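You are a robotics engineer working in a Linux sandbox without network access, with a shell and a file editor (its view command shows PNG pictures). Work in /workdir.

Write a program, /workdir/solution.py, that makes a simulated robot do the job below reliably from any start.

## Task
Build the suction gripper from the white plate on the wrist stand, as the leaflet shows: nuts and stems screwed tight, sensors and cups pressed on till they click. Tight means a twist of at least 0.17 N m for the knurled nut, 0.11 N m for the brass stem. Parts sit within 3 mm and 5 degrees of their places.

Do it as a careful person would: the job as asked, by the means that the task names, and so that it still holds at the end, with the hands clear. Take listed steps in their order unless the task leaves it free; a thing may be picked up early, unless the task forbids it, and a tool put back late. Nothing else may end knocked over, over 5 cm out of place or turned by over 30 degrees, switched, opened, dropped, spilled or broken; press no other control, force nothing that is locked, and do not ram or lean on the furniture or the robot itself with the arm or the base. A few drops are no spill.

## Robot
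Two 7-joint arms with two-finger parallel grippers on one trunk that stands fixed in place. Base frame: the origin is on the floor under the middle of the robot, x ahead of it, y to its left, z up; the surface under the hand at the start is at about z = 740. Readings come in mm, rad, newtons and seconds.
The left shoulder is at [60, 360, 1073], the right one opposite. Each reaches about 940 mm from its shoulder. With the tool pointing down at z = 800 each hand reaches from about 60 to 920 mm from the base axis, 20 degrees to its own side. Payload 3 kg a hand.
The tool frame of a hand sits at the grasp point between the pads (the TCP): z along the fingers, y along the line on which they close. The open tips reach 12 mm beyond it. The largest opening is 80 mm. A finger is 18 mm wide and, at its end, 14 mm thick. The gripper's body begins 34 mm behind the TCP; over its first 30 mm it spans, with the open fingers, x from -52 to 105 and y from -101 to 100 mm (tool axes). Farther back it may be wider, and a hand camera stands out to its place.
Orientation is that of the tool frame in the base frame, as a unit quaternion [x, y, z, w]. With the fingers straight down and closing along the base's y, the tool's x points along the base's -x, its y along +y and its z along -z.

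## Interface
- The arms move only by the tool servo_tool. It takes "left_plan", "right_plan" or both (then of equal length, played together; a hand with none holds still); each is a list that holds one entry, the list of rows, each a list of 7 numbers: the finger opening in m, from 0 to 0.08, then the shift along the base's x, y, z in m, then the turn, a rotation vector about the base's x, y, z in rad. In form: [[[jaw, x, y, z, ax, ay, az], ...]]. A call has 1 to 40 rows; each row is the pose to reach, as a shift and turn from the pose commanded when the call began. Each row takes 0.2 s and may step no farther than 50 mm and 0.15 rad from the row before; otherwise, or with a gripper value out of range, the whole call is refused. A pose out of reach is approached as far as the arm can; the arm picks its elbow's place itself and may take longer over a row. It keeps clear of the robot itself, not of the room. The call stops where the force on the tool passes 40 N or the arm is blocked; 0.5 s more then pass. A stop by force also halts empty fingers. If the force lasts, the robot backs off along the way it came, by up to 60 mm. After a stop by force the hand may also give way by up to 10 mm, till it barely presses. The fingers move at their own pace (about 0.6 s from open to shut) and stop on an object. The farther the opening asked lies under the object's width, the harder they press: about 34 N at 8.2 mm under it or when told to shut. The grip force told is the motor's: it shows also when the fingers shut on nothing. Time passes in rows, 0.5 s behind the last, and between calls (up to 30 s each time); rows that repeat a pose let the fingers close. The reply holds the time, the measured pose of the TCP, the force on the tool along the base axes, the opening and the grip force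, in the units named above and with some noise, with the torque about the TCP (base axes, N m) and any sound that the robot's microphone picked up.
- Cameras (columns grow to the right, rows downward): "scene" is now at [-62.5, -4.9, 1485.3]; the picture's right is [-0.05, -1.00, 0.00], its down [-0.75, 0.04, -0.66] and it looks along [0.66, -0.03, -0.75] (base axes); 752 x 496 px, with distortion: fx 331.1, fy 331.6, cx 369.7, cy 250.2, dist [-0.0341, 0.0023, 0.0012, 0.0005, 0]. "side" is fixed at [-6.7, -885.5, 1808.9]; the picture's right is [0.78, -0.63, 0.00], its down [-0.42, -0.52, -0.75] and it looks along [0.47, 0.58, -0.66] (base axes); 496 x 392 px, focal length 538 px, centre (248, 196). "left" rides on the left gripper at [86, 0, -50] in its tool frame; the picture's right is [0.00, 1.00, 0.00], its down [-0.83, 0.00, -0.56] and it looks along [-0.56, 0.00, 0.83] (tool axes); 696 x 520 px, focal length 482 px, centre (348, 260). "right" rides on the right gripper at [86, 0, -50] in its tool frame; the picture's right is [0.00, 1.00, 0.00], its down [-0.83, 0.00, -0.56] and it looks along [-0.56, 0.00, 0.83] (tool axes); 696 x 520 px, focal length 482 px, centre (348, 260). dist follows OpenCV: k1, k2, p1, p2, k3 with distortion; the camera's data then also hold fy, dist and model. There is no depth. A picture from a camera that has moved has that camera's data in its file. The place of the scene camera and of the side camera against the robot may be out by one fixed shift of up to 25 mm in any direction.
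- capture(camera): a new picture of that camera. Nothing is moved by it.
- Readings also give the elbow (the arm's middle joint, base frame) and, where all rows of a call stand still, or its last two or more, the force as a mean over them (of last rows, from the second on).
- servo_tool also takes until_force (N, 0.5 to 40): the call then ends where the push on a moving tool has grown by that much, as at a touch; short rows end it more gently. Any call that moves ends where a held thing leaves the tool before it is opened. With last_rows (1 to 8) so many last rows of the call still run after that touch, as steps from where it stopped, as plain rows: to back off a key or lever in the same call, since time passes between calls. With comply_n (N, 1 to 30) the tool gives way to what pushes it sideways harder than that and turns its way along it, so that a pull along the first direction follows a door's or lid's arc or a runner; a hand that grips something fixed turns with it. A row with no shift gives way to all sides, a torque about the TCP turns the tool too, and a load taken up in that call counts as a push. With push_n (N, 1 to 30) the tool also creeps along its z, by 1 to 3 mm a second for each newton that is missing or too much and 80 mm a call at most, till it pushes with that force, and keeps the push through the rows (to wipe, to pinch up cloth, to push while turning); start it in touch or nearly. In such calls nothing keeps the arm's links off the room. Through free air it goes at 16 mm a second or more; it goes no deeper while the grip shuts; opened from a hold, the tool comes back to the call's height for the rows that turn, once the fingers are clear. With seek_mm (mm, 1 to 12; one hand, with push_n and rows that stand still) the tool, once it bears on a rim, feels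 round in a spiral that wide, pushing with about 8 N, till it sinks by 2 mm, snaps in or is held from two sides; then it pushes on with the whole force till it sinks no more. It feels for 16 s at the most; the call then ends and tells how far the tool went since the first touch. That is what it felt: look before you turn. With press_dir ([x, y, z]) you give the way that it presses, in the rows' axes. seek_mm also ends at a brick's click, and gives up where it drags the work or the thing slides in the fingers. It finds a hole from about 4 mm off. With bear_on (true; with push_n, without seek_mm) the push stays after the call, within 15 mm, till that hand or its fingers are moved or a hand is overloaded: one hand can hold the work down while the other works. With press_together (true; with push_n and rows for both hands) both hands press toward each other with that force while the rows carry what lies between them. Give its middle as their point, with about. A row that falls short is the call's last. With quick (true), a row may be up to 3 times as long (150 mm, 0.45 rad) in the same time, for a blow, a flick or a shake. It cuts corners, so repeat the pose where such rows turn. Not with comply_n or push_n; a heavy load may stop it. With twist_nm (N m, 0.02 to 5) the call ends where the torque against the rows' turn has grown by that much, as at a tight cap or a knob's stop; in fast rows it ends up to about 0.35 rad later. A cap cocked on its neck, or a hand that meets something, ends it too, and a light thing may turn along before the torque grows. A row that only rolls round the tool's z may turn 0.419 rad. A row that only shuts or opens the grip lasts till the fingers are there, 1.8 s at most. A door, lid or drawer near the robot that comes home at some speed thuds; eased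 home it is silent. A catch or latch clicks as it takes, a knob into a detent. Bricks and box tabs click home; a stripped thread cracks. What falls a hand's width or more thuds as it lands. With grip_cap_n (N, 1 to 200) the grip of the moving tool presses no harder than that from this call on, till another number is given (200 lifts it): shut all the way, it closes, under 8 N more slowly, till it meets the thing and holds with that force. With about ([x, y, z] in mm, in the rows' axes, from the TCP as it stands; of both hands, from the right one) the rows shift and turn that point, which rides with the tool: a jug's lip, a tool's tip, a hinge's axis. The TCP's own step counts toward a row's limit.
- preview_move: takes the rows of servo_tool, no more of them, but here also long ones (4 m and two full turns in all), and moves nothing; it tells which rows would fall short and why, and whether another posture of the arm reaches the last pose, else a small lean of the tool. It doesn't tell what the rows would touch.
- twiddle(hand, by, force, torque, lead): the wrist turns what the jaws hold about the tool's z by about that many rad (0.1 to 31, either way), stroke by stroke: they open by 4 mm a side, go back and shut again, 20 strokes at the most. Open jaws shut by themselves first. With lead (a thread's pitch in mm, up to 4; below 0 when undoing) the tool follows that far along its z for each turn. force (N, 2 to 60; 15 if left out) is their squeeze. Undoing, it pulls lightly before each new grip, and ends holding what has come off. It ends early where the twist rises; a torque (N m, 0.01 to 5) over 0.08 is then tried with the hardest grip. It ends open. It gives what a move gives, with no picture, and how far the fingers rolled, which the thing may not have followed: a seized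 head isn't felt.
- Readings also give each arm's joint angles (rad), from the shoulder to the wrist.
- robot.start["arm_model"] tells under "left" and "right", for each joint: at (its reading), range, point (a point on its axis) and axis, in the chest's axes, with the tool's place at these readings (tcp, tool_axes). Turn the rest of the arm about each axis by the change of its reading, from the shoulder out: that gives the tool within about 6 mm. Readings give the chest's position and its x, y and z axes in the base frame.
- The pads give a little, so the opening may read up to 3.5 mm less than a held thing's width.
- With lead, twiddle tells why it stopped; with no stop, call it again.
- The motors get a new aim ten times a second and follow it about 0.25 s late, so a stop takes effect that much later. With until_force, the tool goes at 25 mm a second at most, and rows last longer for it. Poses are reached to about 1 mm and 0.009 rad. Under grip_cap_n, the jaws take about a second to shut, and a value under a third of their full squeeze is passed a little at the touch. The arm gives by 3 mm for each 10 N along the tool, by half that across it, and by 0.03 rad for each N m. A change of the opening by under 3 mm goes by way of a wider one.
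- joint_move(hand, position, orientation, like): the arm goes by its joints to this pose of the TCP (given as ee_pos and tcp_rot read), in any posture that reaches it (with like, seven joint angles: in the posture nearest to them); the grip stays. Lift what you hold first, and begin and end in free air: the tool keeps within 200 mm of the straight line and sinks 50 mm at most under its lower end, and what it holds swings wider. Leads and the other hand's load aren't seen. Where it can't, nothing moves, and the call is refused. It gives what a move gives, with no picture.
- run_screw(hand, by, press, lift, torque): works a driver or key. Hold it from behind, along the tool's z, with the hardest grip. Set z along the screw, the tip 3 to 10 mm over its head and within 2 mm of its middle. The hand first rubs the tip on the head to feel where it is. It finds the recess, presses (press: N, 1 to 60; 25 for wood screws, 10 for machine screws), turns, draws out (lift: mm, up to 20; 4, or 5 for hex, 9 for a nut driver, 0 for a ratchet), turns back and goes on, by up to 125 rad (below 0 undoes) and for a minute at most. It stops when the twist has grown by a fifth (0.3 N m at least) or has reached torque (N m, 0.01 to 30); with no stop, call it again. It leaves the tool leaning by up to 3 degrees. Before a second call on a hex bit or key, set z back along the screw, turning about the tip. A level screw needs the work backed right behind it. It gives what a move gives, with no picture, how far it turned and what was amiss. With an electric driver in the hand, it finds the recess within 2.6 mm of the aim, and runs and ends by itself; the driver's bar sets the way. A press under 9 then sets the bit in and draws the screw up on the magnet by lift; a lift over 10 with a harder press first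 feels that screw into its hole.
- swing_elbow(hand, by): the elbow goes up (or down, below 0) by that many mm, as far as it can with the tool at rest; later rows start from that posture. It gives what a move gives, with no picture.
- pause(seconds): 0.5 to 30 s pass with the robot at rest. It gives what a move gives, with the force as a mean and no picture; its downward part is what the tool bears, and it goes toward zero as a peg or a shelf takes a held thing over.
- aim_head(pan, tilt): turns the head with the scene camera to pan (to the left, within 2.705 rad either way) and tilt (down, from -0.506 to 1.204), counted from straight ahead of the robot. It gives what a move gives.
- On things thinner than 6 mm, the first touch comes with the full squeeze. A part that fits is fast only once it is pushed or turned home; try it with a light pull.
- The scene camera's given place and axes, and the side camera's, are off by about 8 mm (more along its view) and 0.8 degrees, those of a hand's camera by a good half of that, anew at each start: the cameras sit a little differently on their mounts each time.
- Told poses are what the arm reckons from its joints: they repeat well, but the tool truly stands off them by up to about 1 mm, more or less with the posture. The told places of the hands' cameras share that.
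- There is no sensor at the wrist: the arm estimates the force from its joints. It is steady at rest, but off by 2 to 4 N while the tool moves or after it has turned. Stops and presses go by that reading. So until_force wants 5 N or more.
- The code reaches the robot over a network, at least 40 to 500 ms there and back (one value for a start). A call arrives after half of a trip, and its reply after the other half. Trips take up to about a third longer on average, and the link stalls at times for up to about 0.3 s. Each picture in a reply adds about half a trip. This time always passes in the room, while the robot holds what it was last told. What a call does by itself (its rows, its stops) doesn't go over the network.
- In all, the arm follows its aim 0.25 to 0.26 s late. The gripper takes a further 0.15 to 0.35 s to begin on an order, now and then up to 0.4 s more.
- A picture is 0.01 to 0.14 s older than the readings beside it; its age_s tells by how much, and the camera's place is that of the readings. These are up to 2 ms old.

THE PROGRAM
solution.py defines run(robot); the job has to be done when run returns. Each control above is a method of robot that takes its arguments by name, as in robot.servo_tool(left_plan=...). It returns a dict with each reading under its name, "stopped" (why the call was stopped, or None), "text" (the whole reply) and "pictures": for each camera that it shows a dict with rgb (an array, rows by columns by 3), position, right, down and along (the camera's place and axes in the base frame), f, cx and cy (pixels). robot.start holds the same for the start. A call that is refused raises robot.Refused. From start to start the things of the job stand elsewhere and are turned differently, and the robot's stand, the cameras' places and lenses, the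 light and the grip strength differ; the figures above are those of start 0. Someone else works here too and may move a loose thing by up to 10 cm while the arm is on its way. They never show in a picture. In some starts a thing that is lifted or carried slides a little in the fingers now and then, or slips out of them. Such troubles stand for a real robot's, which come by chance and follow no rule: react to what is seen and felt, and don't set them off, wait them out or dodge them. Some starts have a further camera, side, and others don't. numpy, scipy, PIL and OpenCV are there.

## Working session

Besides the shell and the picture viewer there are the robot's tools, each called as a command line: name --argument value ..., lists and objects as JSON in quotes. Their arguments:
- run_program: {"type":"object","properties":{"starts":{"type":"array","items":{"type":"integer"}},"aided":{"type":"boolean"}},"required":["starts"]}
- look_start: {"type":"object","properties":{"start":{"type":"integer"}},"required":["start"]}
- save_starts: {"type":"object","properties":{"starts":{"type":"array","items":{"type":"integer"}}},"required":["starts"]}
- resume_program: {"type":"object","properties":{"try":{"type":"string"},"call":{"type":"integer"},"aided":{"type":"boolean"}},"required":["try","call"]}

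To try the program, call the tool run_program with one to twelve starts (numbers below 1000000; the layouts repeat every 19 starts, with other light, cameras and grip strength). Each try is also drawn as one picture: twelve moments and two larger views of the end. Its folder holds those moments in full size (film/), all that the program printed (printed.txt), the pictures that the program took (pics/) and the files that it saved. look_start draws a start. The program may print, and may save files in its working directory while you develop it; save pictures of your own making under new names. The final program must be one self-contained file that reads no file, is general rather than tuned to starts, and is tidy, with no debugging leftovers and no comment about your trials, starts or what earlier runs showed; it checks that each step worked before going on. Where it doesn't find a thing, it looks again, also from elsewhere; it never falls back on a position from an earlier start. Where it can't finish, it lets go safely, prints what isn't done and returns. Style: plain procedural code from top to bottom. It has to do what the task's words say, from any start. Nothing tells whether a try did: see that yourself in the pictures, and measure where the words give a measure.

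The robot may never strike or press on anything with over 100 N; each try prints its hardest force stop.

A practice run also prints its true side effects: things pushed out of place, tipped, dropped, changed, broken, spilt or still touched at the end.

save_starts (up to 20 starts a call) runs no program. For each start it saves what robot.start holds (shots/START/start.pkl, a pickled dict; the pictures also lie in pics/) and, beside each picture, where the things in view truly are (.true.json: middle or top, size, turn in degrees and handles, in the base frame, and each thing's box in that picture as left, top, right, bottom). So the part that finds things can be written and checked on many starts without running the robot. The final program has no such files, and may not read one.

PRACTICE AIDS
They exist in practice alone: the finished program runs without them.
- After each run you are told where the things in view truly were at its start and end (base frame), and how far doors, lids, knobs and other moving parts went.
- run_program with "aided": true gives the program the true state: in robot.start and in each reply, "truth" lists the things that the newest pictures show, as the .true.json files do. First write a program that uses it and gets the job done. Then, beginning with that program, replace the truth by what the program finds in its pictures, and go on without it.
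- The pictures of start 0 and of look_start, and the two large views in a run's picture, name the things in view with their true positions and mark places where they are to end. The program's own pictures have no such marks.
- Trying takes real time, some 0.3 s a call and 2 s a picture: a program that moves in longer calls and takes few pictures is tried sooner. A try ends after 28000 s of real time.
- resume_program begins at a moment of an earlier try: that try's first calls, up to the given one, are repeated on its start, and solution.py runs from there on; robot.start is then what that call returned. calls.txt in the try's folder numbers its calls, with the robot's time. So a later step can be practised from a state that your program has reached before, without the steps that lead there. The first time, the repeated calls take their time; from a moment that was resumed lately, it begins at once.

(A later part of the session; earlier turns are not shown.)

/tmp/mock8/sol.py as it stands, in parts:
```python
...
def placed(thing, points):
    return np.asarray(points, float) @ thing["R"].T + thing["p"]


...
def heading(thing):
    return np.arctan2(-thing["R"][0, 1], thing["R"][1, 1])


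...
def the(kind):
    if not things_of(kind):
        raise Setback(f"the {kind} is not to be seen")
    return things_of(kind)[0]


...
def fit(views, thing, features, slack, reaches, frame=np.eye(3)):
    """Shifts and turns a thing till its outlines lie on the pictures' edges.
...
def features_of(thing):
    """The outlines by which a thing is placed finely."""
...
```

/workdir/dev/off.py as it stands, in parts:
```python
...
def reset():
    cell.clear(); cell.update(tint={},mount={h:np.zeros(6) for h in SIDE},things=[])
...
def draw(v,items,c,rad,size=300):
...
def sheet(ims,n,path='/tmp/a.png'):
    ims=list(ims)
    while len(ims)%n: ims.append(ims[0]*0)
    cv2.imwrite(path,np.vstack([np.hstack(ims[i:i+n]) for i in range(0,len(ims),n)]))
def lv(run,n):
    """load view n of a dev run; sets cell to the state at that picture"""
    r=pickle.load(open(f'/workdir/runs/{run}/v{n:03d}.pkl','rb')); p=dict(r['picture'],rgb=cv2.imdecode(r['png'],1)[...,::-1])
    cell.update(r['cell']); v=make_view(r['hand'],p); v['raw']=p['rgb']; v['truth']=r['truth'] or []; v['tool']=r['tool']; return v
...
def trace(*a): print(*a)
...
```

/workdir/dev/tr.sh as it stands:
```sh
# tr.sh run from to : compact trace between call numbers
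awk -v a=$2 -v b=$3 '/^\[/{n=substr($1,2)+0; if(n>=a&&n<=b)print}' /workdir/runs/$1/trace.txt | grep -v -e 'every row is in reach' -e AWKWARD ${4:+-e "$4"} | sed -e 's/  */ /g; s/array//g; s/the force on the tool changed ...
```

```bash
cd /workdir/runs; W=150 bash ../dev/tr.sh 012_start0 208 291 ' 1 {.grip_cap' | sed 's/off \[[^]]*\] [0-9.]* //' | grep -v ' [RL] 1 \[' 
```

```text
[208 335s p53] R 4 [432.2 -102.3 809.2] F [0.5 -0.1 -1.8] Tz -0.08 open 22.4 34.0 
[209 339s p53] R 12 [661. -127. 865.2] F [1.1 1.5 -3.7] Tz -0.22 open 22.4 33.9 
[210 339s p54] LOAD nut [-0.11 -0. 15.17] -> [-0.09 -0.38 15.06] share 0.74
[211 340s p54] R 3 [660.4 -125.9 846.9] F [1.8 3.4 -3.6] Tz -0.15 open 22.4 33.8 
[212 342s p54] R 8 {'until_force': 8} [660.1 -125.3 838.1] F [0.2 0.1 0.3] Tz -0.03 open 22.3 34.3 ["stopped in row 7 (rig
[212 342s p54] TOUCH nut [-0. 0.54 7.06]
[213 344s p54] R 6 {'push_n': 6} [660.1 -125.3 838.1] F [-1.2 -0.9 4.] Tz -0.05 open 22.3 34.2 
[214 347s p54] R 9 {'twist_nm': 1.2} [660. -126.7 837.3] F [-6.2 -13.3 12.1] Tz 0.32 open 22.3 33.7 
[216 352s p54] R 15 [659.9 -125.9 836.1] F [-0.5 0.9 -0.3] Tz -0.05 open 33.3 0.0 
[217 353s p54] R 2 [660.6 -126.2 837.4] F [-0.5 -0.5 0.8] Tz -0.17 open 33.3 0.0 
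[219 359s p54] R 15 {'twist_nm': 1.2} [660.2 -126.1 836.5] F [-9.5 -12.8 7.4] Tz 0.67 open 23.5 8.2 
[220 361s p54] STROKE nut 6.08 8 -0.08
[221 365s p54] R 15 [660.5 -125.3 837.4] F [-0.1 0.2 -0.2] Tz 0.13 open 33.2 0.1 
[222 366s p54] R 2 [661.2 -125.7 836.] F [0.4 1. -0.9] Tz 0.12 open 33.2 0.0 
[224 371s p54] R 15 {'twist_nm': 1.2} [660.6 -125.5 834.8] F [-11.1 -11.6 7.2] Tz 0.6 open 24.1 9.0 
[225 373s p54] STROKE nut 6.08 8 -0.07
[226 376s p54] R 15 [661. -125.1 836.4] F [0.7 0.3 1.3] Tz -0.08 open 33.2 0.1 
[227 378s p54] R 2 [661.2 -126.6 835.] F [-0.3 -0.3 0.8] Tz -0.06 open 33.2 0.1 
[229 383s p54] R 15 {'twist_nm': 1.2} [660.1 -125.9 833.6] F [-5. -9.5 7.3] Tz 0.69 open 24.3 9.9 
[230 384s p54] STROKE nut 6.08 8 0.05
[231 388s p54] R 15 [660.8 -126.2 835.2] F [0.4 0.1 1.6] Tz 0.02 open 33.3 0.0 
[232 389s p54] R 2 [661. -126. 834.3] F [1.3 0.3 0.5] Tz 0.02 open 33.3 0.1 
[234 395s p54] R 15 {'twist_nm': 1.2} [660.2 -125.4 832.7] F [-7.9 -8.9 7.5] Tz 0.59 open 22.6 9.8 
[235 396s p54] STROKE nut 6.08 8 -0.06
[236 400s p54] R 15 [660.4 -125.1 835.] F [-3.2 -1.6 -0.4] Tz 0.03 open 32.6 0.1 
[237 401s p54] R 2 [660.4 -126. 833.4] F [-2.8 -1.1 -0.2] Tz -0.06 open 32.6 0.1 
[239 407s p54] R 15 {'twist_nm': 1.2} [660.3 -125.8 832.5] F [-5.3 -8.7 8.7] Tz 0.6 open 23.6 9.3 
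[240 409s p54] STROKE nut 6.08 8 -0.08
[241 412s p54] R 15 [660.9 -126.2 834.] F [0.4 -0.1 0.4] Tz 0.02 open 32.6 0.0 
[242 413s p54] R 2 [660.8 -126.3 832.8] F [0.9 -1.1 0.3] Tz 0.01 open 32.6 0.0 
[244 419s p54] R 15 {'twist_nm': 1.2} [660.1 -125.7 831.5] F [-8.8 -9.8 7.5] Tz 0.55 open 24.1 8.4 
[245 420s p54] STROKE nut 6.08 8 0.04
[246 422s p54] R 4 [660.1 -125.6 831.] F [0.5 -6.2 5.5] Tz 0.44 open 33.0 0.1 
[248 426s p54] R 3 {'twist_nm': 1.2} [660.8 -126.3 831.8] F [-3.2 -2.1 0.4] Tz -0.13 open 23.6 18.2 
[249 427s p54] STROKE nut 0.3 24 -0.14
[251 431s p54] R 3 {'twist_nm': 1.2} [660.8 -126.5 831.9] F [-0.1 -1.1 -1.] Tz 0.13 open 22.4 19.3 
[252 432s p54] STROKE nut 0.3 24 0.09
[254 436s p54] R 3 {'twist_nm': 1.2} [660.2 -126.1 830.8] F [-2.6 -1.9 1.7] Tz 0.26 open 23.6 21.8 
[255 438s p54] STROKE nut 0.3 24 0.17
[256 441s p54] R 14 [660.5 -125.6 833.] F [5.7 5.2 -4.2] Tz -0.35 open 32.6 0.0 
[257 442s p54] R 2 [660.7 -125.8 831.5] F [5.7 3.6 -3.8] Tz -0.3 open 32.6 0.0 
[259 448s p54] R 15 {'twist_nm': 1.2} [660.2 -126.7 830.9] F [-10.3 -8.3 6.4] Tz 0.25 open 24.0 8.0 
[260 450s p54] STROKE nut 6.08 8 -0.06
[261 452s p54] R 4 [661. -125.1 831.1] F [-2.2 -3.8 2.9] Tz 0.13 open 33.0 0.0 
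[263 455s p54] R 3 {'twist_nm': 1.2} [660.6 -126.2 830.7] F [-1.7 -1.7 2.6] Tz 0.18 open 23.3 19.3 
[264 456s p54] STROKE nut 0.3 24 0.09
[266 461s p54] R 3 {'twist_nm': 1.2} [660.4 -126.4 830.7] F [-0.6 -0.5 0.7] Tz 0.25 open 24.0 19.2 
[267 462s p54] STROKE nut 0.3 24 0.14
[269 466s p54] R 3 {'twist_nm': 1.2} [660.3 -126.5 830.7] F [-2.2 -1.9 -2.1] Tz -0.21 open 22.4 17.7 
[270 468s p54] STROKE nut 0.3 24 -0.13
[271 472s p54] R 14 [660.7 -125.7 832.3] F [3.7 6.9 -6.9] Tz -0.26 open 32.5 0.0 
[274 478s p54] R 15 {'twist_nm': 1.2} [660.5 -125.5 831.2] F [-7.7 -11.6 7.2] Tz 0.46 open 23.6 5.5 
[275 479s p54] STROKE nut 6.08 8 0.03
[276 481s p54] R 4 [660.9 -125.5 830.6] F [-2.5 -5. 5.6] Tz 0.35 open 32.6 0.0 
[278 485s p54] R 3 {'twist_nm': 1.2} [661.4 -126.6 830.6] F [-0.8 -5.4 1.2] Tz 0.17 open 23.6 20.2 
[279 486s p54] STROKE nut 0.3 24 0.13
[281 490s p54] R 3 {'twist_nm': 1.2} [660.8 -126.8 830.8] F [-2.8 -4.4 0.7] Tz 0.27 open 23.8 20.0 
[282 492s p54] STROKE nut 0.3 24 0.07
[284 496s p54] R 3 {'twist_nm': 1.2} [660.2 -126.2 830.8] F [-0.5 -2.8 -0.7] Tz 0.14 open 22.4 18.8 
[285 497s p54] STROKE nut 0.3 24 0.24
[287 500s p54] R 3 [660.8 -126. 885.9] F [1.5 -1.3 2.7] Tz -0.13 open 35.5 0.1 
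[288 506s p54] R 25 [660.6 -85.5 940.8] F [2.4 7.3 -4.7] Tz -0.38 open 35.5 0.0 
[290 508s p55] R 5 [661.3 -126.3 881.5] F [5.5 7. -4.9] Tz -0.47 open 35.5 0.1 
[291 508s p56] ON SEAT nut(660.7,-125.3,815.0 y89.8 t1 s0.90) off [0.11 0.52 -0.97]
[291 508s p56] STEP ('nut', 26) cpu 46
```

```bash
cd /workdir/runs; for s in 0 4 9; do grep -e STROKE -e STEP -e TOUCH -e PUSHED -e SOUGHT -e 'ON SEAT' -e PRESS 012_start$s/trace.txt | sed 's/^[^]]*] //; s/STROKE [a-z]* //; s/  */ /g' | tr '\n' '|' | sed 's/STEP/\n/g'; echo; done; W=190 bash ../dev/tr.sh 012_start4 528 540
```

```text
 ('spacer', 0) cpu 17|TOUCH spacer [ 0.18 -0.48 38.46]|PUSHED spacer [ 0.2 -0.26 26.96]|SOUGHT spacer [-0.47 -0.18 0.86]|ON SEAT spacer(660.1,-99.0,789.5 y89.5 t0 s0.66) off [-0.64 0.52 0.85]|
 ('plate', 0) cpu 44|TOUCH plate [ 0.08 -0.2 0.79]|ON SEAT plate(661.0,-100.5,808.1 y90.0 t0 s0.79) off [ 0.3 -1.23 1.73]|
 ('nut', -26) cpu 45|TOUCH nut [-0. 0.54 7.06]|6.08 8 -0.08|6.08 8 -0.07|6.08 8 0.05|6.08 8 -0.06|6.08 8 -0.08|6.08 8 0.04|0.3 24 -0.14|0.3 24 0.09|0.3 24 0.17|6.08 8 -0.06|0.3 24 0.09|0.3 24 0.14|0.3 24 -0.13|6.08 8 0.03|0.3 24 0.13|0.3 24 0.07|0.3 24 0.24|ON SEAT nut(660.7,-125.3,815.0 y89.8 t1 s0.90) off [ 0.11 0.52 -0.97]|
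 ('nut', 26) cpu 46|TOUCH nut [-0.1 -0.3 7.46]|5.91 8 0.01|5.91 8 0.0|5.91 8 -0.03|5.91 8 -0.07|5.91 8 -0.02|5.91 8 0.11|0.3 24 0.1|0.3 24 -0.05|0.3 24 0.24|ON SEAT nut(660.3,-74.2,815.2 y95.8 t1 s0.64) off [-0.05 -0.59 -1.03]|
 ('stem', -165) cpu 48|TOUCH stem [0.79 0.55 2.11]|6.08 8 -0.02|6.08 8 -0.13|6.08 8 0.0|0.3 24 0.24|ON SEAT stem(661.0,-262.9,808.0 y89.8 t2 s0.77) off [ 0.27 2.44 -1.02]|
 ('stem', -85) cpu 49|TOUCH stem [0.11 0.08 2.86]|6.08 8 -0.06|6.08 8 0.01|6.08 8 0.1|0.3 24 0.49|ON SEAT stem(660.7,-183.4,807.0 y90.8 t1 s0.77) off [-0.13 1.83 -1.8 ]|
 ('stem', 85) cpu 51|TOUCH stem [0.34 0.34 2.06]|6.08 8 0.01|6.08 8 -0.09|6.08 8 0.13|0.3 24 -0.01|0.3 24 0.15|0.3 24 0.15|6.08 8 0.07|0.3 24 -0.08|0.3 24 0.21|ON SEAT stem(661.0,-13.1,807.2 y88.9 t1 s0.78) off [ 0.28 2.07 -1.61]|
 ('stem', 165) cpu 52|TOUCH stem [-0.03 -0.89 2.47]|6.08 8 0.0|6.08 8 -0.02|6.08 8 -0.05|0.3 24 0.09|0.3 24 0.01|0.3 24 0.29|ON SEAT stem(661.7,62.4,807.6 y91.4 t2 s0.73) off [ 0.72 -2.21 -1.55]|
 ('sensor', -125) cpu 54|TOUCH sensor [-0.12 0.47 -0.2 ]|PRESS 12 [-0.12 0.47 -0.2 ] heard: snap|ON SEAT sensor(660.7,-225.0,804.9 y98.4 t1 s0.87) off [ 0.23 0.08 -0.45]|
 ('sensor', 125) cpu 55|TOUCH sensor [ 0.43 -0.06 -0.29]|PRESS 12 [ 0.57 -0.11 -0.29] heard: snap|
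 ('sensor', 125) cpu 66|ON SEAT sensor(660.9,24.7,805.1 y94.9 t0 s0.75) off [ 0.03 0.04 -0.6 ]|PRESS 12 [ 0.2 0.04 -0.5 ] heard: snap|
 ('sensor', 125) cpu 76|ON SEAT sensor(660.9,24.7,805.3 y98.5 t0 s0.75) off [-0.02 0.1 -0.34]|PRESS 12 [ 0.11 0.2 -0.14] heard: snap|

 ('spacer', 0) cpu 14|TOUCH spacer [ 0.3 0.67 39.15]|PUSHED spacer [ 0.38 0.65 39.15]|SOUGHT spacer [0.07 2.06 1.75]|ON SEAT spacer(659.0,-2.6,788.7 y90.9 t0 s0.66) off [ 0.01 -0.64 -0.35]|
 ('plate', 0) cpu 57|
 ('plate', 0) cpu 66|TOUCH plate [ 0.12 0.05 19.84]|PUSHED plate [ 0.12 0.35 15.04]|SOUGHT plate [-0.78 -0.98 0.54]|ON SEAT plate(659.3,-1.3,808.6 y90.1 t0 s0.76) off [-1.06 -1.56 1.71]|
 ('nut', -26) cpu 76|TOUCH nut [0.16 0.78 6.58]|6.08 8 0.13|6.08 8 -0.09|6.08 8 0.01|6.08 8 0.06|6.08 8 0.08|6.08 8 0.07|0.3 24 0.0|0.3 24 0.31|ON SEAT nut(659.8,-25.7,815.2 y85.5 t1 s0.89) off [-0.23 1.01 -1.33]|
 ('nut', 26) cpu 78|TOUCH nut [-0.26 0.55 6.51]|6.08 8 -0.05|6.08 8 -0.04|6.08 8 -0.02|6.08 8 -0.03|6.08 8 -0.08|6.08 8 -0.12|0.3 24 0.25|ON SEAT nut(659.9,26.4,815.0 y90.4 t1 s0.92) off [ 0. 0.69 -1.55]|
 ('stem', -165) cpu 79|TOUCH stem [ 0.17 -0.46 5.46]|PUSHED stem [ 0.57 -0.33 5.36]|SOUGHT stem [0.31 1.9 1.26]|6.08 8 -0.06|6.08 8 0.12|6.08 8 0.07|0.3 24 0.37|ON SEAT stem(659.2,-163.3,806.2 y150.4 t1 s0.76) off [ 0.29 2.81 -3. ]|
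 ('stem', -165) cpu 90|ON SEAT stem(659.1,-163.3,806.1 y91.8 t1 s0.76) off [ 0.15 2.81 -3.08]|

 ('spacer', 0) cpu 17|
 ('spacer', 0) cpu 60|TOUCH spacer [ 0.51 -0.14 1.48]|ON SEAT spacer(660.8,51.5,788.7 y90.0 t0 s0.63) off [ 0.69 1.71 -0.61]|
 ('plate', 0) cpu 62|TOUCH plate [0.42 0.38 0.07]|ON SEAT plate(660.7,48.7,808.8 y89.6 t0 s0.78) off [ 0.36 -1. 1.66]|
 ('nut', -26) cpu 63|TOUCH nut [-0.05 0.59 6.81]|6.08 8 -0.12|6.08 8 0.05|6.08 8 0.1|6.08 8 -0.03|6.08 8 -0.02|6.08 8 0.02|0.3 24 0.4|ON SEAT nut(660.3,23.8,815.9 y92.5 t2 s0.77) off [ 0.3 0.11 -0.47]|
 ('nut', 26) cpu 65|TOUCH nut [-0.04 -0.4 6.87]|6.08 8 0.05|6.08 8 0.01|6.08 8 0.05|6.08 8 0.04|6.08 8 -0.01|6.08 8 -0.03|0.3 24 0.14|0.3 24 -0.08|0.3 24 0.08|6.08 8 -0.16|0.3 24 0.2|0.3 24 0.0|0.3 24 -0.01|6.08 8 -0.12|0.3 24 0.33|ON SEAT nut(660.4,76.0,816.1 y97.1 t1 s0.73) off [ 0.29 0.14 -0.37]|
 ('stem', -165) cpu 66|TOUCH stem [0.45 0.89 2.68]|6.08 8 -0.03|6.08 8 -0.05|6.08 8 0.01|0.3 24 0.33|ON SEAT stem(660.0,-113.8,807.0 y149.7 t1 s0.77) off [ 0.51 2.11 -2.37]|
 ('stem', -165) cpu 76|ON SEAT stem(659.5,-113.8,807.6 y91.0 t1 s0.77) off [-0.03 2.02 -1.77]|
[528 833s p110] SURVEY stand(660.6,-0.0,740.0 y90.4 t0 s0.89) rest(512.8,-78.0,740.0 y90.3 t0 s0.00) spacer(659.0,-2.6,788.7 y90.9 t0 s0.66) plate(659.3,-1.3,808.6 y90.1 t0 s0.76) nut(659.8,
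[528 833s p110] STEP ('stem', -165) cpu 90
[529 845s p110] L 14 [380.1 560.4 1039.9] off [-0.1 -0.4 0.1] 0.003 F [-1.3 1.1 -2.8] Tz -0.12 open 77.9 0.1 
[530 849s p110] R 17 [659.9 -125.6 940.9] off [-0.32 -0.73 0.1] 0.003 F [3. -3.5 -1.] Tz -0.04 open 33.0 0.0 
[532 851s p111] R 5 [659.9 -166.5 881.3] off [-0.22 0.17 -0.3] 0.003 F [2.2 -4.3 -1.3] Tz -0.16 open 33.0 0.0 
[533 851s p112] ON SEAT stem(659.1,-163.3,806.1 y91.8 t1 s0.76) off [0.15 2.81 -3.08]
[534 855s p112] R 3 {'until_force': 12} [659.6 -163.8 828.2] off [-0.44 0.29 -0.05] 0.006 F [-0.8 -1.7 0.7] Tz 0.11 open 32.9 0.0 
[535 857s p112] R 1 {'grip_cap_n': 8} [659.5 -163.6 828.2] off [-0.21 0. -0.04] 0.004 F [-1.4 -1.5 -1.] Tz 0.11 open 18.8 7.3 
[536 859s p112] R 6 {'push_n': 6} [659.5 -163.6 828.2] off [-0.14 0. -0.03] 0.003 F [-2.8 -1.6 6.1] Tz 0.13 open 18.8 7.2 
[537 861s p112] R 9 {'twist_nm': 1.2} [660.4 -162.8 828.3] off [-1. -0.8 -0.81] 0.004 F [-3.7 5.6 7.1] Tz 0.32 open 21.2 10.5 
[538 864s p112] R 1 [660.2 -162.6 828.3] off [-0.5 -0.76 -0.57] 0.006 F [-3.9 4.4 0.3] Tz 0.26 open 30.4 0.1 
[539 865s p112] R 15 [660.2 -162.3 828.3] off [-0.35 -0.83 0.81] 0.407 F [-2.4 4.5 1.1] Tz 0.37 open 30.4 0.0 ['stopped in row 2 (right hand): the force on the tool passed its limit at 40 N 
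[539 865s p112] SETBACK the right arm was stopped: stopped in row 2 (right hand): the force on the tool passed its limit at 40 N (the readings are from after the stop)
```

```bash
cd /workdir/runs; grep -h -o "heard: [a-z ,]*" 012*/trace.txt | sort | uniq -c; for s in 0 4 9 13; do echo $s; grep -B1 GRASP 012_start$s/trace.txt | grep -o 'open [0-9.]* [0-9.]*' | tr '\n' ' '; echo; done; for s in 9 13; do grep LOAD 012_start$s/trace.txt | sed 's/  */ /g'; done;  W=190 bash ../dev/tr.sh 012_start13 54 57;  W=190 bash ../dev/tr.sh 012_start13 203 206; W=190 bash ../dev/tr.sh 012_start13 305 308; W=190 bash ../dev/tr.sh 012_start9 184 187; grep -h -e 'PLAN' -e PUT -e GRASP 012_start4/trace.txt | sed 's/  */ /g; s/array//g' | grep -e sensor -e plate | cut -c1-200
```

```text
      6 heard: snap
      1 heard: thud
0
open 18.4 34.3 open 18.4 33.8 open 35.0 34.1 open 15.0 34.2 open 18.4 34.0 open 47.8 34.0 open 55.8 34.1 open 22.4 33.5 open 23.3 34.3 open 18.4 34.0 open 18.4 34.0 open 18.4 33.8 open 18.4 34.1 open 15.0 33.5 open 15.0 34.5 
4
open 15.0 24.0 open 14.6 23.8 open 22.4 24.1 open 18.5 24.4 open 36.5 24.3 open 36.1 24.1 open 20.9 24.2 open 47.9 24.2 open 36.0 23.8 open 35.8 24.0 open 55.9 24.1 open 23.8 24.4 open 23.8 23.6 open 18.5 23.6 
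9
open 23.8 20.1 open 15.3 19.6 open 18.4 20.2 open 35.4 20.3 open 18.7 19.8 open 47.9 20.4 open 47.9 20.3 open 47.9 20.5 open 55.8 20.2 open 23.8 20.1 open 23.8 19.9 open 18.4 19.4 
13
open 15.0 33.2 open 14.7 32.8 open 14.6 32.9 open 23.0 32.7 open 36.5 33.2 open 18.2 33.0 open 47.8 33.0 open 47.8 32.9 open 55.8 32.7 open 22.2 33.4 
[58 118s p23] LOAD nut [-0.13 -0. 15.06] -> [-0.39 -0.1 14.33] share 0.66
[76 147s p26] LOAD sensor [-0.08 0. 32.06] -> [-0.14 0.13 31.59] share 0.84
[95 178s p29] LOAD stem [ 0.17 0. 21.93] -> [ 0.06 0.14 22.57] share 0.53
[114 213s p32] LOAD cup [-0.35 0. 25.06] -> [-0.25 0.43 24.65] share 0.76
[143 262s p37] LOAD stem [ 4.66 -0. 21.2 ] -> [ 4.37 -0.14 20.63] share 0.6
[169 302s p42] LOAD spacer [ 2.84 0. 16.35] -> [ 4.02 0.41 14.47] share 0.8
[232 406s p61] LOAD spacer [-0.43 -0. 15.24] -> [ 0.06 0.04 15.01] share 0.84
[259 440s p68] LOAD plate [-0.09 0. 9.18] -> [-0.22 0.17 9.69] share 0.83
[287 476s p75] LOAD nut [ 0.12 -0. 15.23] -> [-0.11 0.22 15.31] share 0.8
[351 612s p82] LOAD nut [-0.1 0. 15.25] -> [-0.45 0.05 14.99] share 0.73
[444 805s p89] LOAD stem [ 0.04 -0. 21.87] -> [-0.03 0.27 21.41] share 0.66
[100 164s p37] LOAD sensor [32.57 -0. 1.2 ] -> [32.1 -0.05 0.24] share 0.89
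[121 193s p40] LOAD sensor [-29.76 -0. 24.09] -> [-30.01 -0.22 23.9 ] share 0.71
[141 217s p43] LOAD nut [ 3.28 -0. 15.5 ] -> [ 3.16 -0.1 15.61] share 0.73
[162 249s p46] LOAD cup [ 5.25 -0. 24.37] -> [ 5.17 -0.77 23.72] share 0.65
[184 281s p49] LOAD stem [ 4.78 0. 21.23] -> [ 4.67 -0.29 21.17] share 0.74
[253 382s p70] LOAD spacer [-0.02 0. 15.24] -> [ 0.81 -0.49 14.93] share 0.79
[280 412s p77] LOAD plate [-0.28 -0. 9.09] -> [0.21 0.12 8.62] share 0.78
[54 92s p22] L 2 [742.2 112.2 807.8] off [-0.02 0.47 -0.18] 0.003 F [1.3 1.6 -0.7] Tz 0.14 open 27.5 0.1 
[55 94s p22] L 2 {'until_force': 12} [742.3 112.5 771.8] off [-0.12 0.17 -0.18] 0.003 F [0.1 -0.6 -0.7] Tz -0.02 open 27.5 0.1 
[56 96s p22] L 1 {'grip_cap_n': 200} [742.3 112.4 771.8] off [-0.09 0.22 -0.13] 0.002 F [-0.4 -0.5 -1.2] Tz -0.05 open 15.0 33.2 
[56 96s p22] GRASP left sensor(742.2,112.7,739.6 y-0.0 t0 s0.89) [742.18 112.67 771.62 -0.26 0.] load [0.22 0. 32.18] opening 15.0
[57 98s p22] L 4 [742.2 112.6 826.2] off [-0.02 0.07 0.42] 0.003 F [-0.3 -1. -0.8] Tz -0.03 open 0.0 25.2 ['stopped in row 4 (left hand): the held thing left the tool
[57 98s p22] SETBACK the sensor has slipped out of the fingers 337, in run
[203 306s p53] R 2 [737.5 -209.1 791.1] off [0.2 -0.27 -0.46] 0.006 F [0.7 -0.6 -2.5] Tz 0.06 open 70.2 0.2 
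[204 308s p53] R 2 {'until_force': 12} [737.2 -209.6 754.7] off [0.5 0.23 -0.06] 0.004 F [1. -1.1 0.3] Tz 0.06 open 70.2 0.1 
[205 310s p53] R 1 {'grip_cap_n': 200} [737.2 -209.6 754.7] off [0.35 0.16 -0.04] 0.003 F [0.6 -1.3 1.] Tz 0.04 open 47.8 33.0 
[205 310s p53] GRASP right spacer(737.7,-209.4,739.6 y172.3 t0 s0.78) [737.7 -209.37 754.64 -0.14 0.] load [-0.49 0. 15.06] opening 47.8
[206 312s p53] R 4 [738.6 -209.1 809.8] off [-0.9 -0.27 -0.16] 0.006 F [1.1 -0.3 -0.4] Tz 0.05 open 0.0 25.5 ['stopped in row 4 (right hand): the held thing left the tool
[206 312s p53] SETBACK the spacer has slipped out of the fingers Traceback (most recent call last):
[305 437s p83] R 2 {'until_force': 12} [615.4 72.4 754.5] off [0.14 0.01 -0.15] 0.006 F [-0.3 0.7 0.4] Tz -0.1 open 35.5 0.1 
[306 438s p83] R 1 {'grip_cap_n': 200} [615.4 72.3 754.3] off [0.1 0.11 0.09] 0.004 F [-0.3 0.5 0.7] Tz -0.09 open 22.2 33.4 
[306 438s p83] GRASP right nut(615.5,72.4,739.3 y0.0 t0 s0.86) [615.54 72.41 754.35 0. 0.] load [-0.14 0. 15.15] opening 22.2
[307 440s p83] R 4 [615.1 72.3 809.1] off [0.44 0.11 0.25] 0.005 F [0.3 -0.9 -0.7] Tz -0.05 open 22.2 32.8 
[308 443s p83] R 16 [679.8 -29.9 865.3] off [30.23 -46.72 -0.3] 0.511 F [-0.3 -0.5 0.3] Tz 0.11 open 0.0 25.6 ['heard: thud', 'stopped in row 13 (right hand): the held thing left the tool
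[308 443s p83] SETBACK the nut has slipped out of the fingers ^^^^^^
[184 326s p44] L 2 {'until_force': 12} [635.2 -107.6 754.7] off [-0.19 -0.15 0.44] 0.007 F [0.9 0. -0.2] Tz 0.01 open 69.7 0.0 
[185 328s p44] L 1 {'grip_cap_n': 200} [635.2 -107.5 754.8] off [-0.14 -0.2 0.21] 0.005 F [1.1 0.4 -0.5] Tz 0.04 open 47.9 20.3 
[185 328s p44] GRASP left spacer(635.0,-107.7,740.1 y6.2 t0 s0.00) [635.01 -107.75 755.14 0.11 0.] load [0.15 -0. 14.56] opening 47.9
[186 330s p44] L 4 [634.5 -107.4 810.3] off [0.51 -0.35 -0.16] 0.007 F [1.5 -0.3 -2.8] Tz -0.1 open 47.9 20.4 
[187 332s p44] L 17 [641.4 -76.2 864.8] off [18.87 125.45 0.2] 1.354 F [1.6 0.2 0.8] Tz 0.0 open 0.0 15.8 ['stopped in row 7 (left hand): the held thing left the tool
[187 332s p44] SETBACK the spacer has slipped out of the fingers ^^^
[45 72s p20] PLAN ('left', 'sensor(704.0,246.5,748.0 y-12.4 t90 s0.60)', ([736.25, 239.41, 754.2 , -0.22, 0. ]), ([428.92, 82.24, 754.2 , -2.31, 0. ]))
[51 92s p22] PLAN ('left', 'sensor(701.7,245.0,747.6 y-12.4 t90 s0.62)', ([733.91, 237.9 , 754.2 , -0.22, 0. ]), ([428.92, 82.24, 754.64, -2.31, 0. ]))
[54 101s p22] GRASP left sensor(701.7,245.0,747.6 y-12.4 t90 s0.62) [733.91 237.9 754.2 -0.22 0. ] load [32.85 -0. 6.34] opening 15.0
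[59 110s p23] PUT left sensor(451.3,106.1,748.2 y-131.9 t90 s0.62) [428.92 82.24 754.64 -2.31 0. ]
[63 113s p23] PLAN ('left', 'sensor(451.3,106.1,748.2 y-131.9 t90 s0.62)', ([426.46, 78.36, 757.06, 0.84, 0.44]), ([420.77, 81.56, 777.19, -1.25, -1.13]))
[73 124s p25] PLAN ('left', 'sensor(450.8,105.9,747.7 y-132.1 t90 s0.62)', ([425.79, 78.2 , 756.89, 0.84, 0.44]), ([420.83, 81.22, 777.34, -1.26, -1.13]))
[76 131s p25] GRASP left sensor(450.8,105.9,747.7 y-132.1 t90 s0.62) [425.79 78.2 756.89 0.84 0.44] load [-30. -0. 24.32] opening 14.6
[81 142s p26] PUT left sensor(417.9,88.8,740.0 y107.7 t0 s0.00) [420.83 81.22 777.34 -1.26 -1.13]
[183 292s p41] PLAN ('left', 'plate(512.8,-78.0,752.0 y90.3 t0 s0.90)', ([520.85, -78. , 761. , -1.57, 0. ]), ([524.85, -77.98, 761. , -1.57, 0. ]))
[302 445s p74] GRASP right plate(512.5,-77.8,751.8 y90.4 t0 s0.90) [512.53 -77.8 760.79 1.58 0. ] load [ 0.29 -0. 9.21] opening 55.9
```

```bash
cd /workdir/dev; grep -h -e ' SEAT spacer' -e ' SEAT plate' ../runs/012_start*/trace.txt | grep -v ON | cut -c1-90; cat > t13.py <<'EOF'
exec(open('off.py').read())
import re
ims=[]
for run in ('012_start0','012_start4','012_start9','012_start13'):
    L=[l for l in open(f'/workdir/runs/{run}/trace.txt') if '] SEAT spacer' in l or '] SEAT plate' in l]
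    for l in (L[0],L[-1]):
        n=int(re.search(r' p(\d+)\]',l).group(1)); reset(); V=[lv(run,n-1),lv(run,n)]
        st=the('stand'); true=np.round(st['p']/10)*10
        out=[]
        for sz in (1,0.01):
          for F in (features_of(st),features_of(st)[1:2]):
            f,share=fit(V,st,F,[3,3,sz,0,0,.03],(4,2,1)); out.append(f"{f['p']-true} {np.degrees(heading(f))-90:.1f}")
        print(run,V[0]['hand'],round(heading(V[0]['tool']),1),*out)
    f,share=fit(V,st,features_of(st),[3,3,1,0,0,.03],(4,2,1))
    if run[-1] in '49': ims+=[draw(v,[(f,p) for p,_ in features_of(f)],placed(f,[0,0,60]),55,700) for v in V]
sheet(ims,2)
EOF
python t13.py
```

```text
[146 237s p37] SEAT spacer(660.7,-99.5,788.7 y89.7 t0 s0.00) 0.66
[173 292s p44] SEAT plate(660.7,-99.3,806.4 y89.9 t0 s0.00) 0.54
[195 298s p51] SEAT spacer(710.2,-50.0,789.0 y89.6 t0 s0.00) 0.59
[240 365s p67] SEAT spacer(710.1,-50.3,788.9 y89.5 t0 s0.00) 0.64
[268 398s p74] SEAT plate(709.6,-49.9,806.8 y89.6 t0 s0.00) 0.55
[193 305s p45] SEAT spacer(659.0,-2.0,789.0 y90.5 t0 s0.00) 0.67
[224 340s p52] SEAT plate(659.1,-1.9,807.0 y90.5 t0 s0.00) 0.57
[293 435s p72] SEAT plate(660.3,0.2,806.9 y90.2 t0 s0.00) 0.53
[152 276s p39] SEAT spacer(660.4,50.1,789.3 y89.8 t0 s0.00) 0.64
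[220 387s p58] SEAT spacer(660.1,49.8,789.3 y89.6 t0 s0.00) 0.69
[247 425s p65] SEAT plate(660.3,49.7,807.1 y89.7 t0 s0.00) 0.56
012_start0 right 1.6 [ 0.7   0.47 -1.34] -0.3 [ 0.67  0.32 -0.21] -0.4 [ 0.71 -0.15 -0.  ] -0.3 [ 0.68  0.27 -0.  ] -0.4
012_start0 right 1.6 [ 0.66  0.72 -1.61] -0.1 [0.61 0.04 0.23] -0.1 [ 0.67  0.11 -0.  ] -0.1 [0.61 0.15 0.  ] -0.1
012_start4 left -1.6 [-1.02 -1.97 -0.98] 0.5 [-1.01 -1.26  0.34] 0.5 [-1.03 -1.45 -0.  ] 0.5 [-1.01 -1.37  0.  ] 0.5
012_start4 right 1.6 [ 0.33  0.23 -1.13] 0.2 [ 0.48 -0.39  0.58] 0.2 [ 0.39 -0.12 -0.  ] 0.2 [ 0.48 -0.13  0.  ] 0.2
012_start9 left -1.6 [ 0.36  0.13 -0.69] -0.2 [0.43 0.09 0.07] -0.2 [ 0.36  0.38 -0.  ] -0.2 [0.42 0.07 0.  ] -0.2
012_start9 right 1.6 [ 0.31 -0.26 -0.86] -0.3 [ 0.2  -0.63  0.47] -0.3 [ 0.24 -0.54 -0.  ] -0.3 [ 0.22 -0.5   0.  ] -0.3
012_start13 right 1.6 [ 0.18 -0.05 -0.95] -0.4 [ 0.37 -0.27  0.37] -0.7 [ 0.24 -0.39 -0.  ] -0.4 [ 0.38 -0.1   0.  ] -0.7
012_start13 right 1.6 [-0.41  0.14 -1.24] -0.4 [-0.31 -0.54  0.48] -0.4 [-0.34 -0.27 -0.  ] -0.4 [-0.32 -0.31  0.  ] -0.4
```

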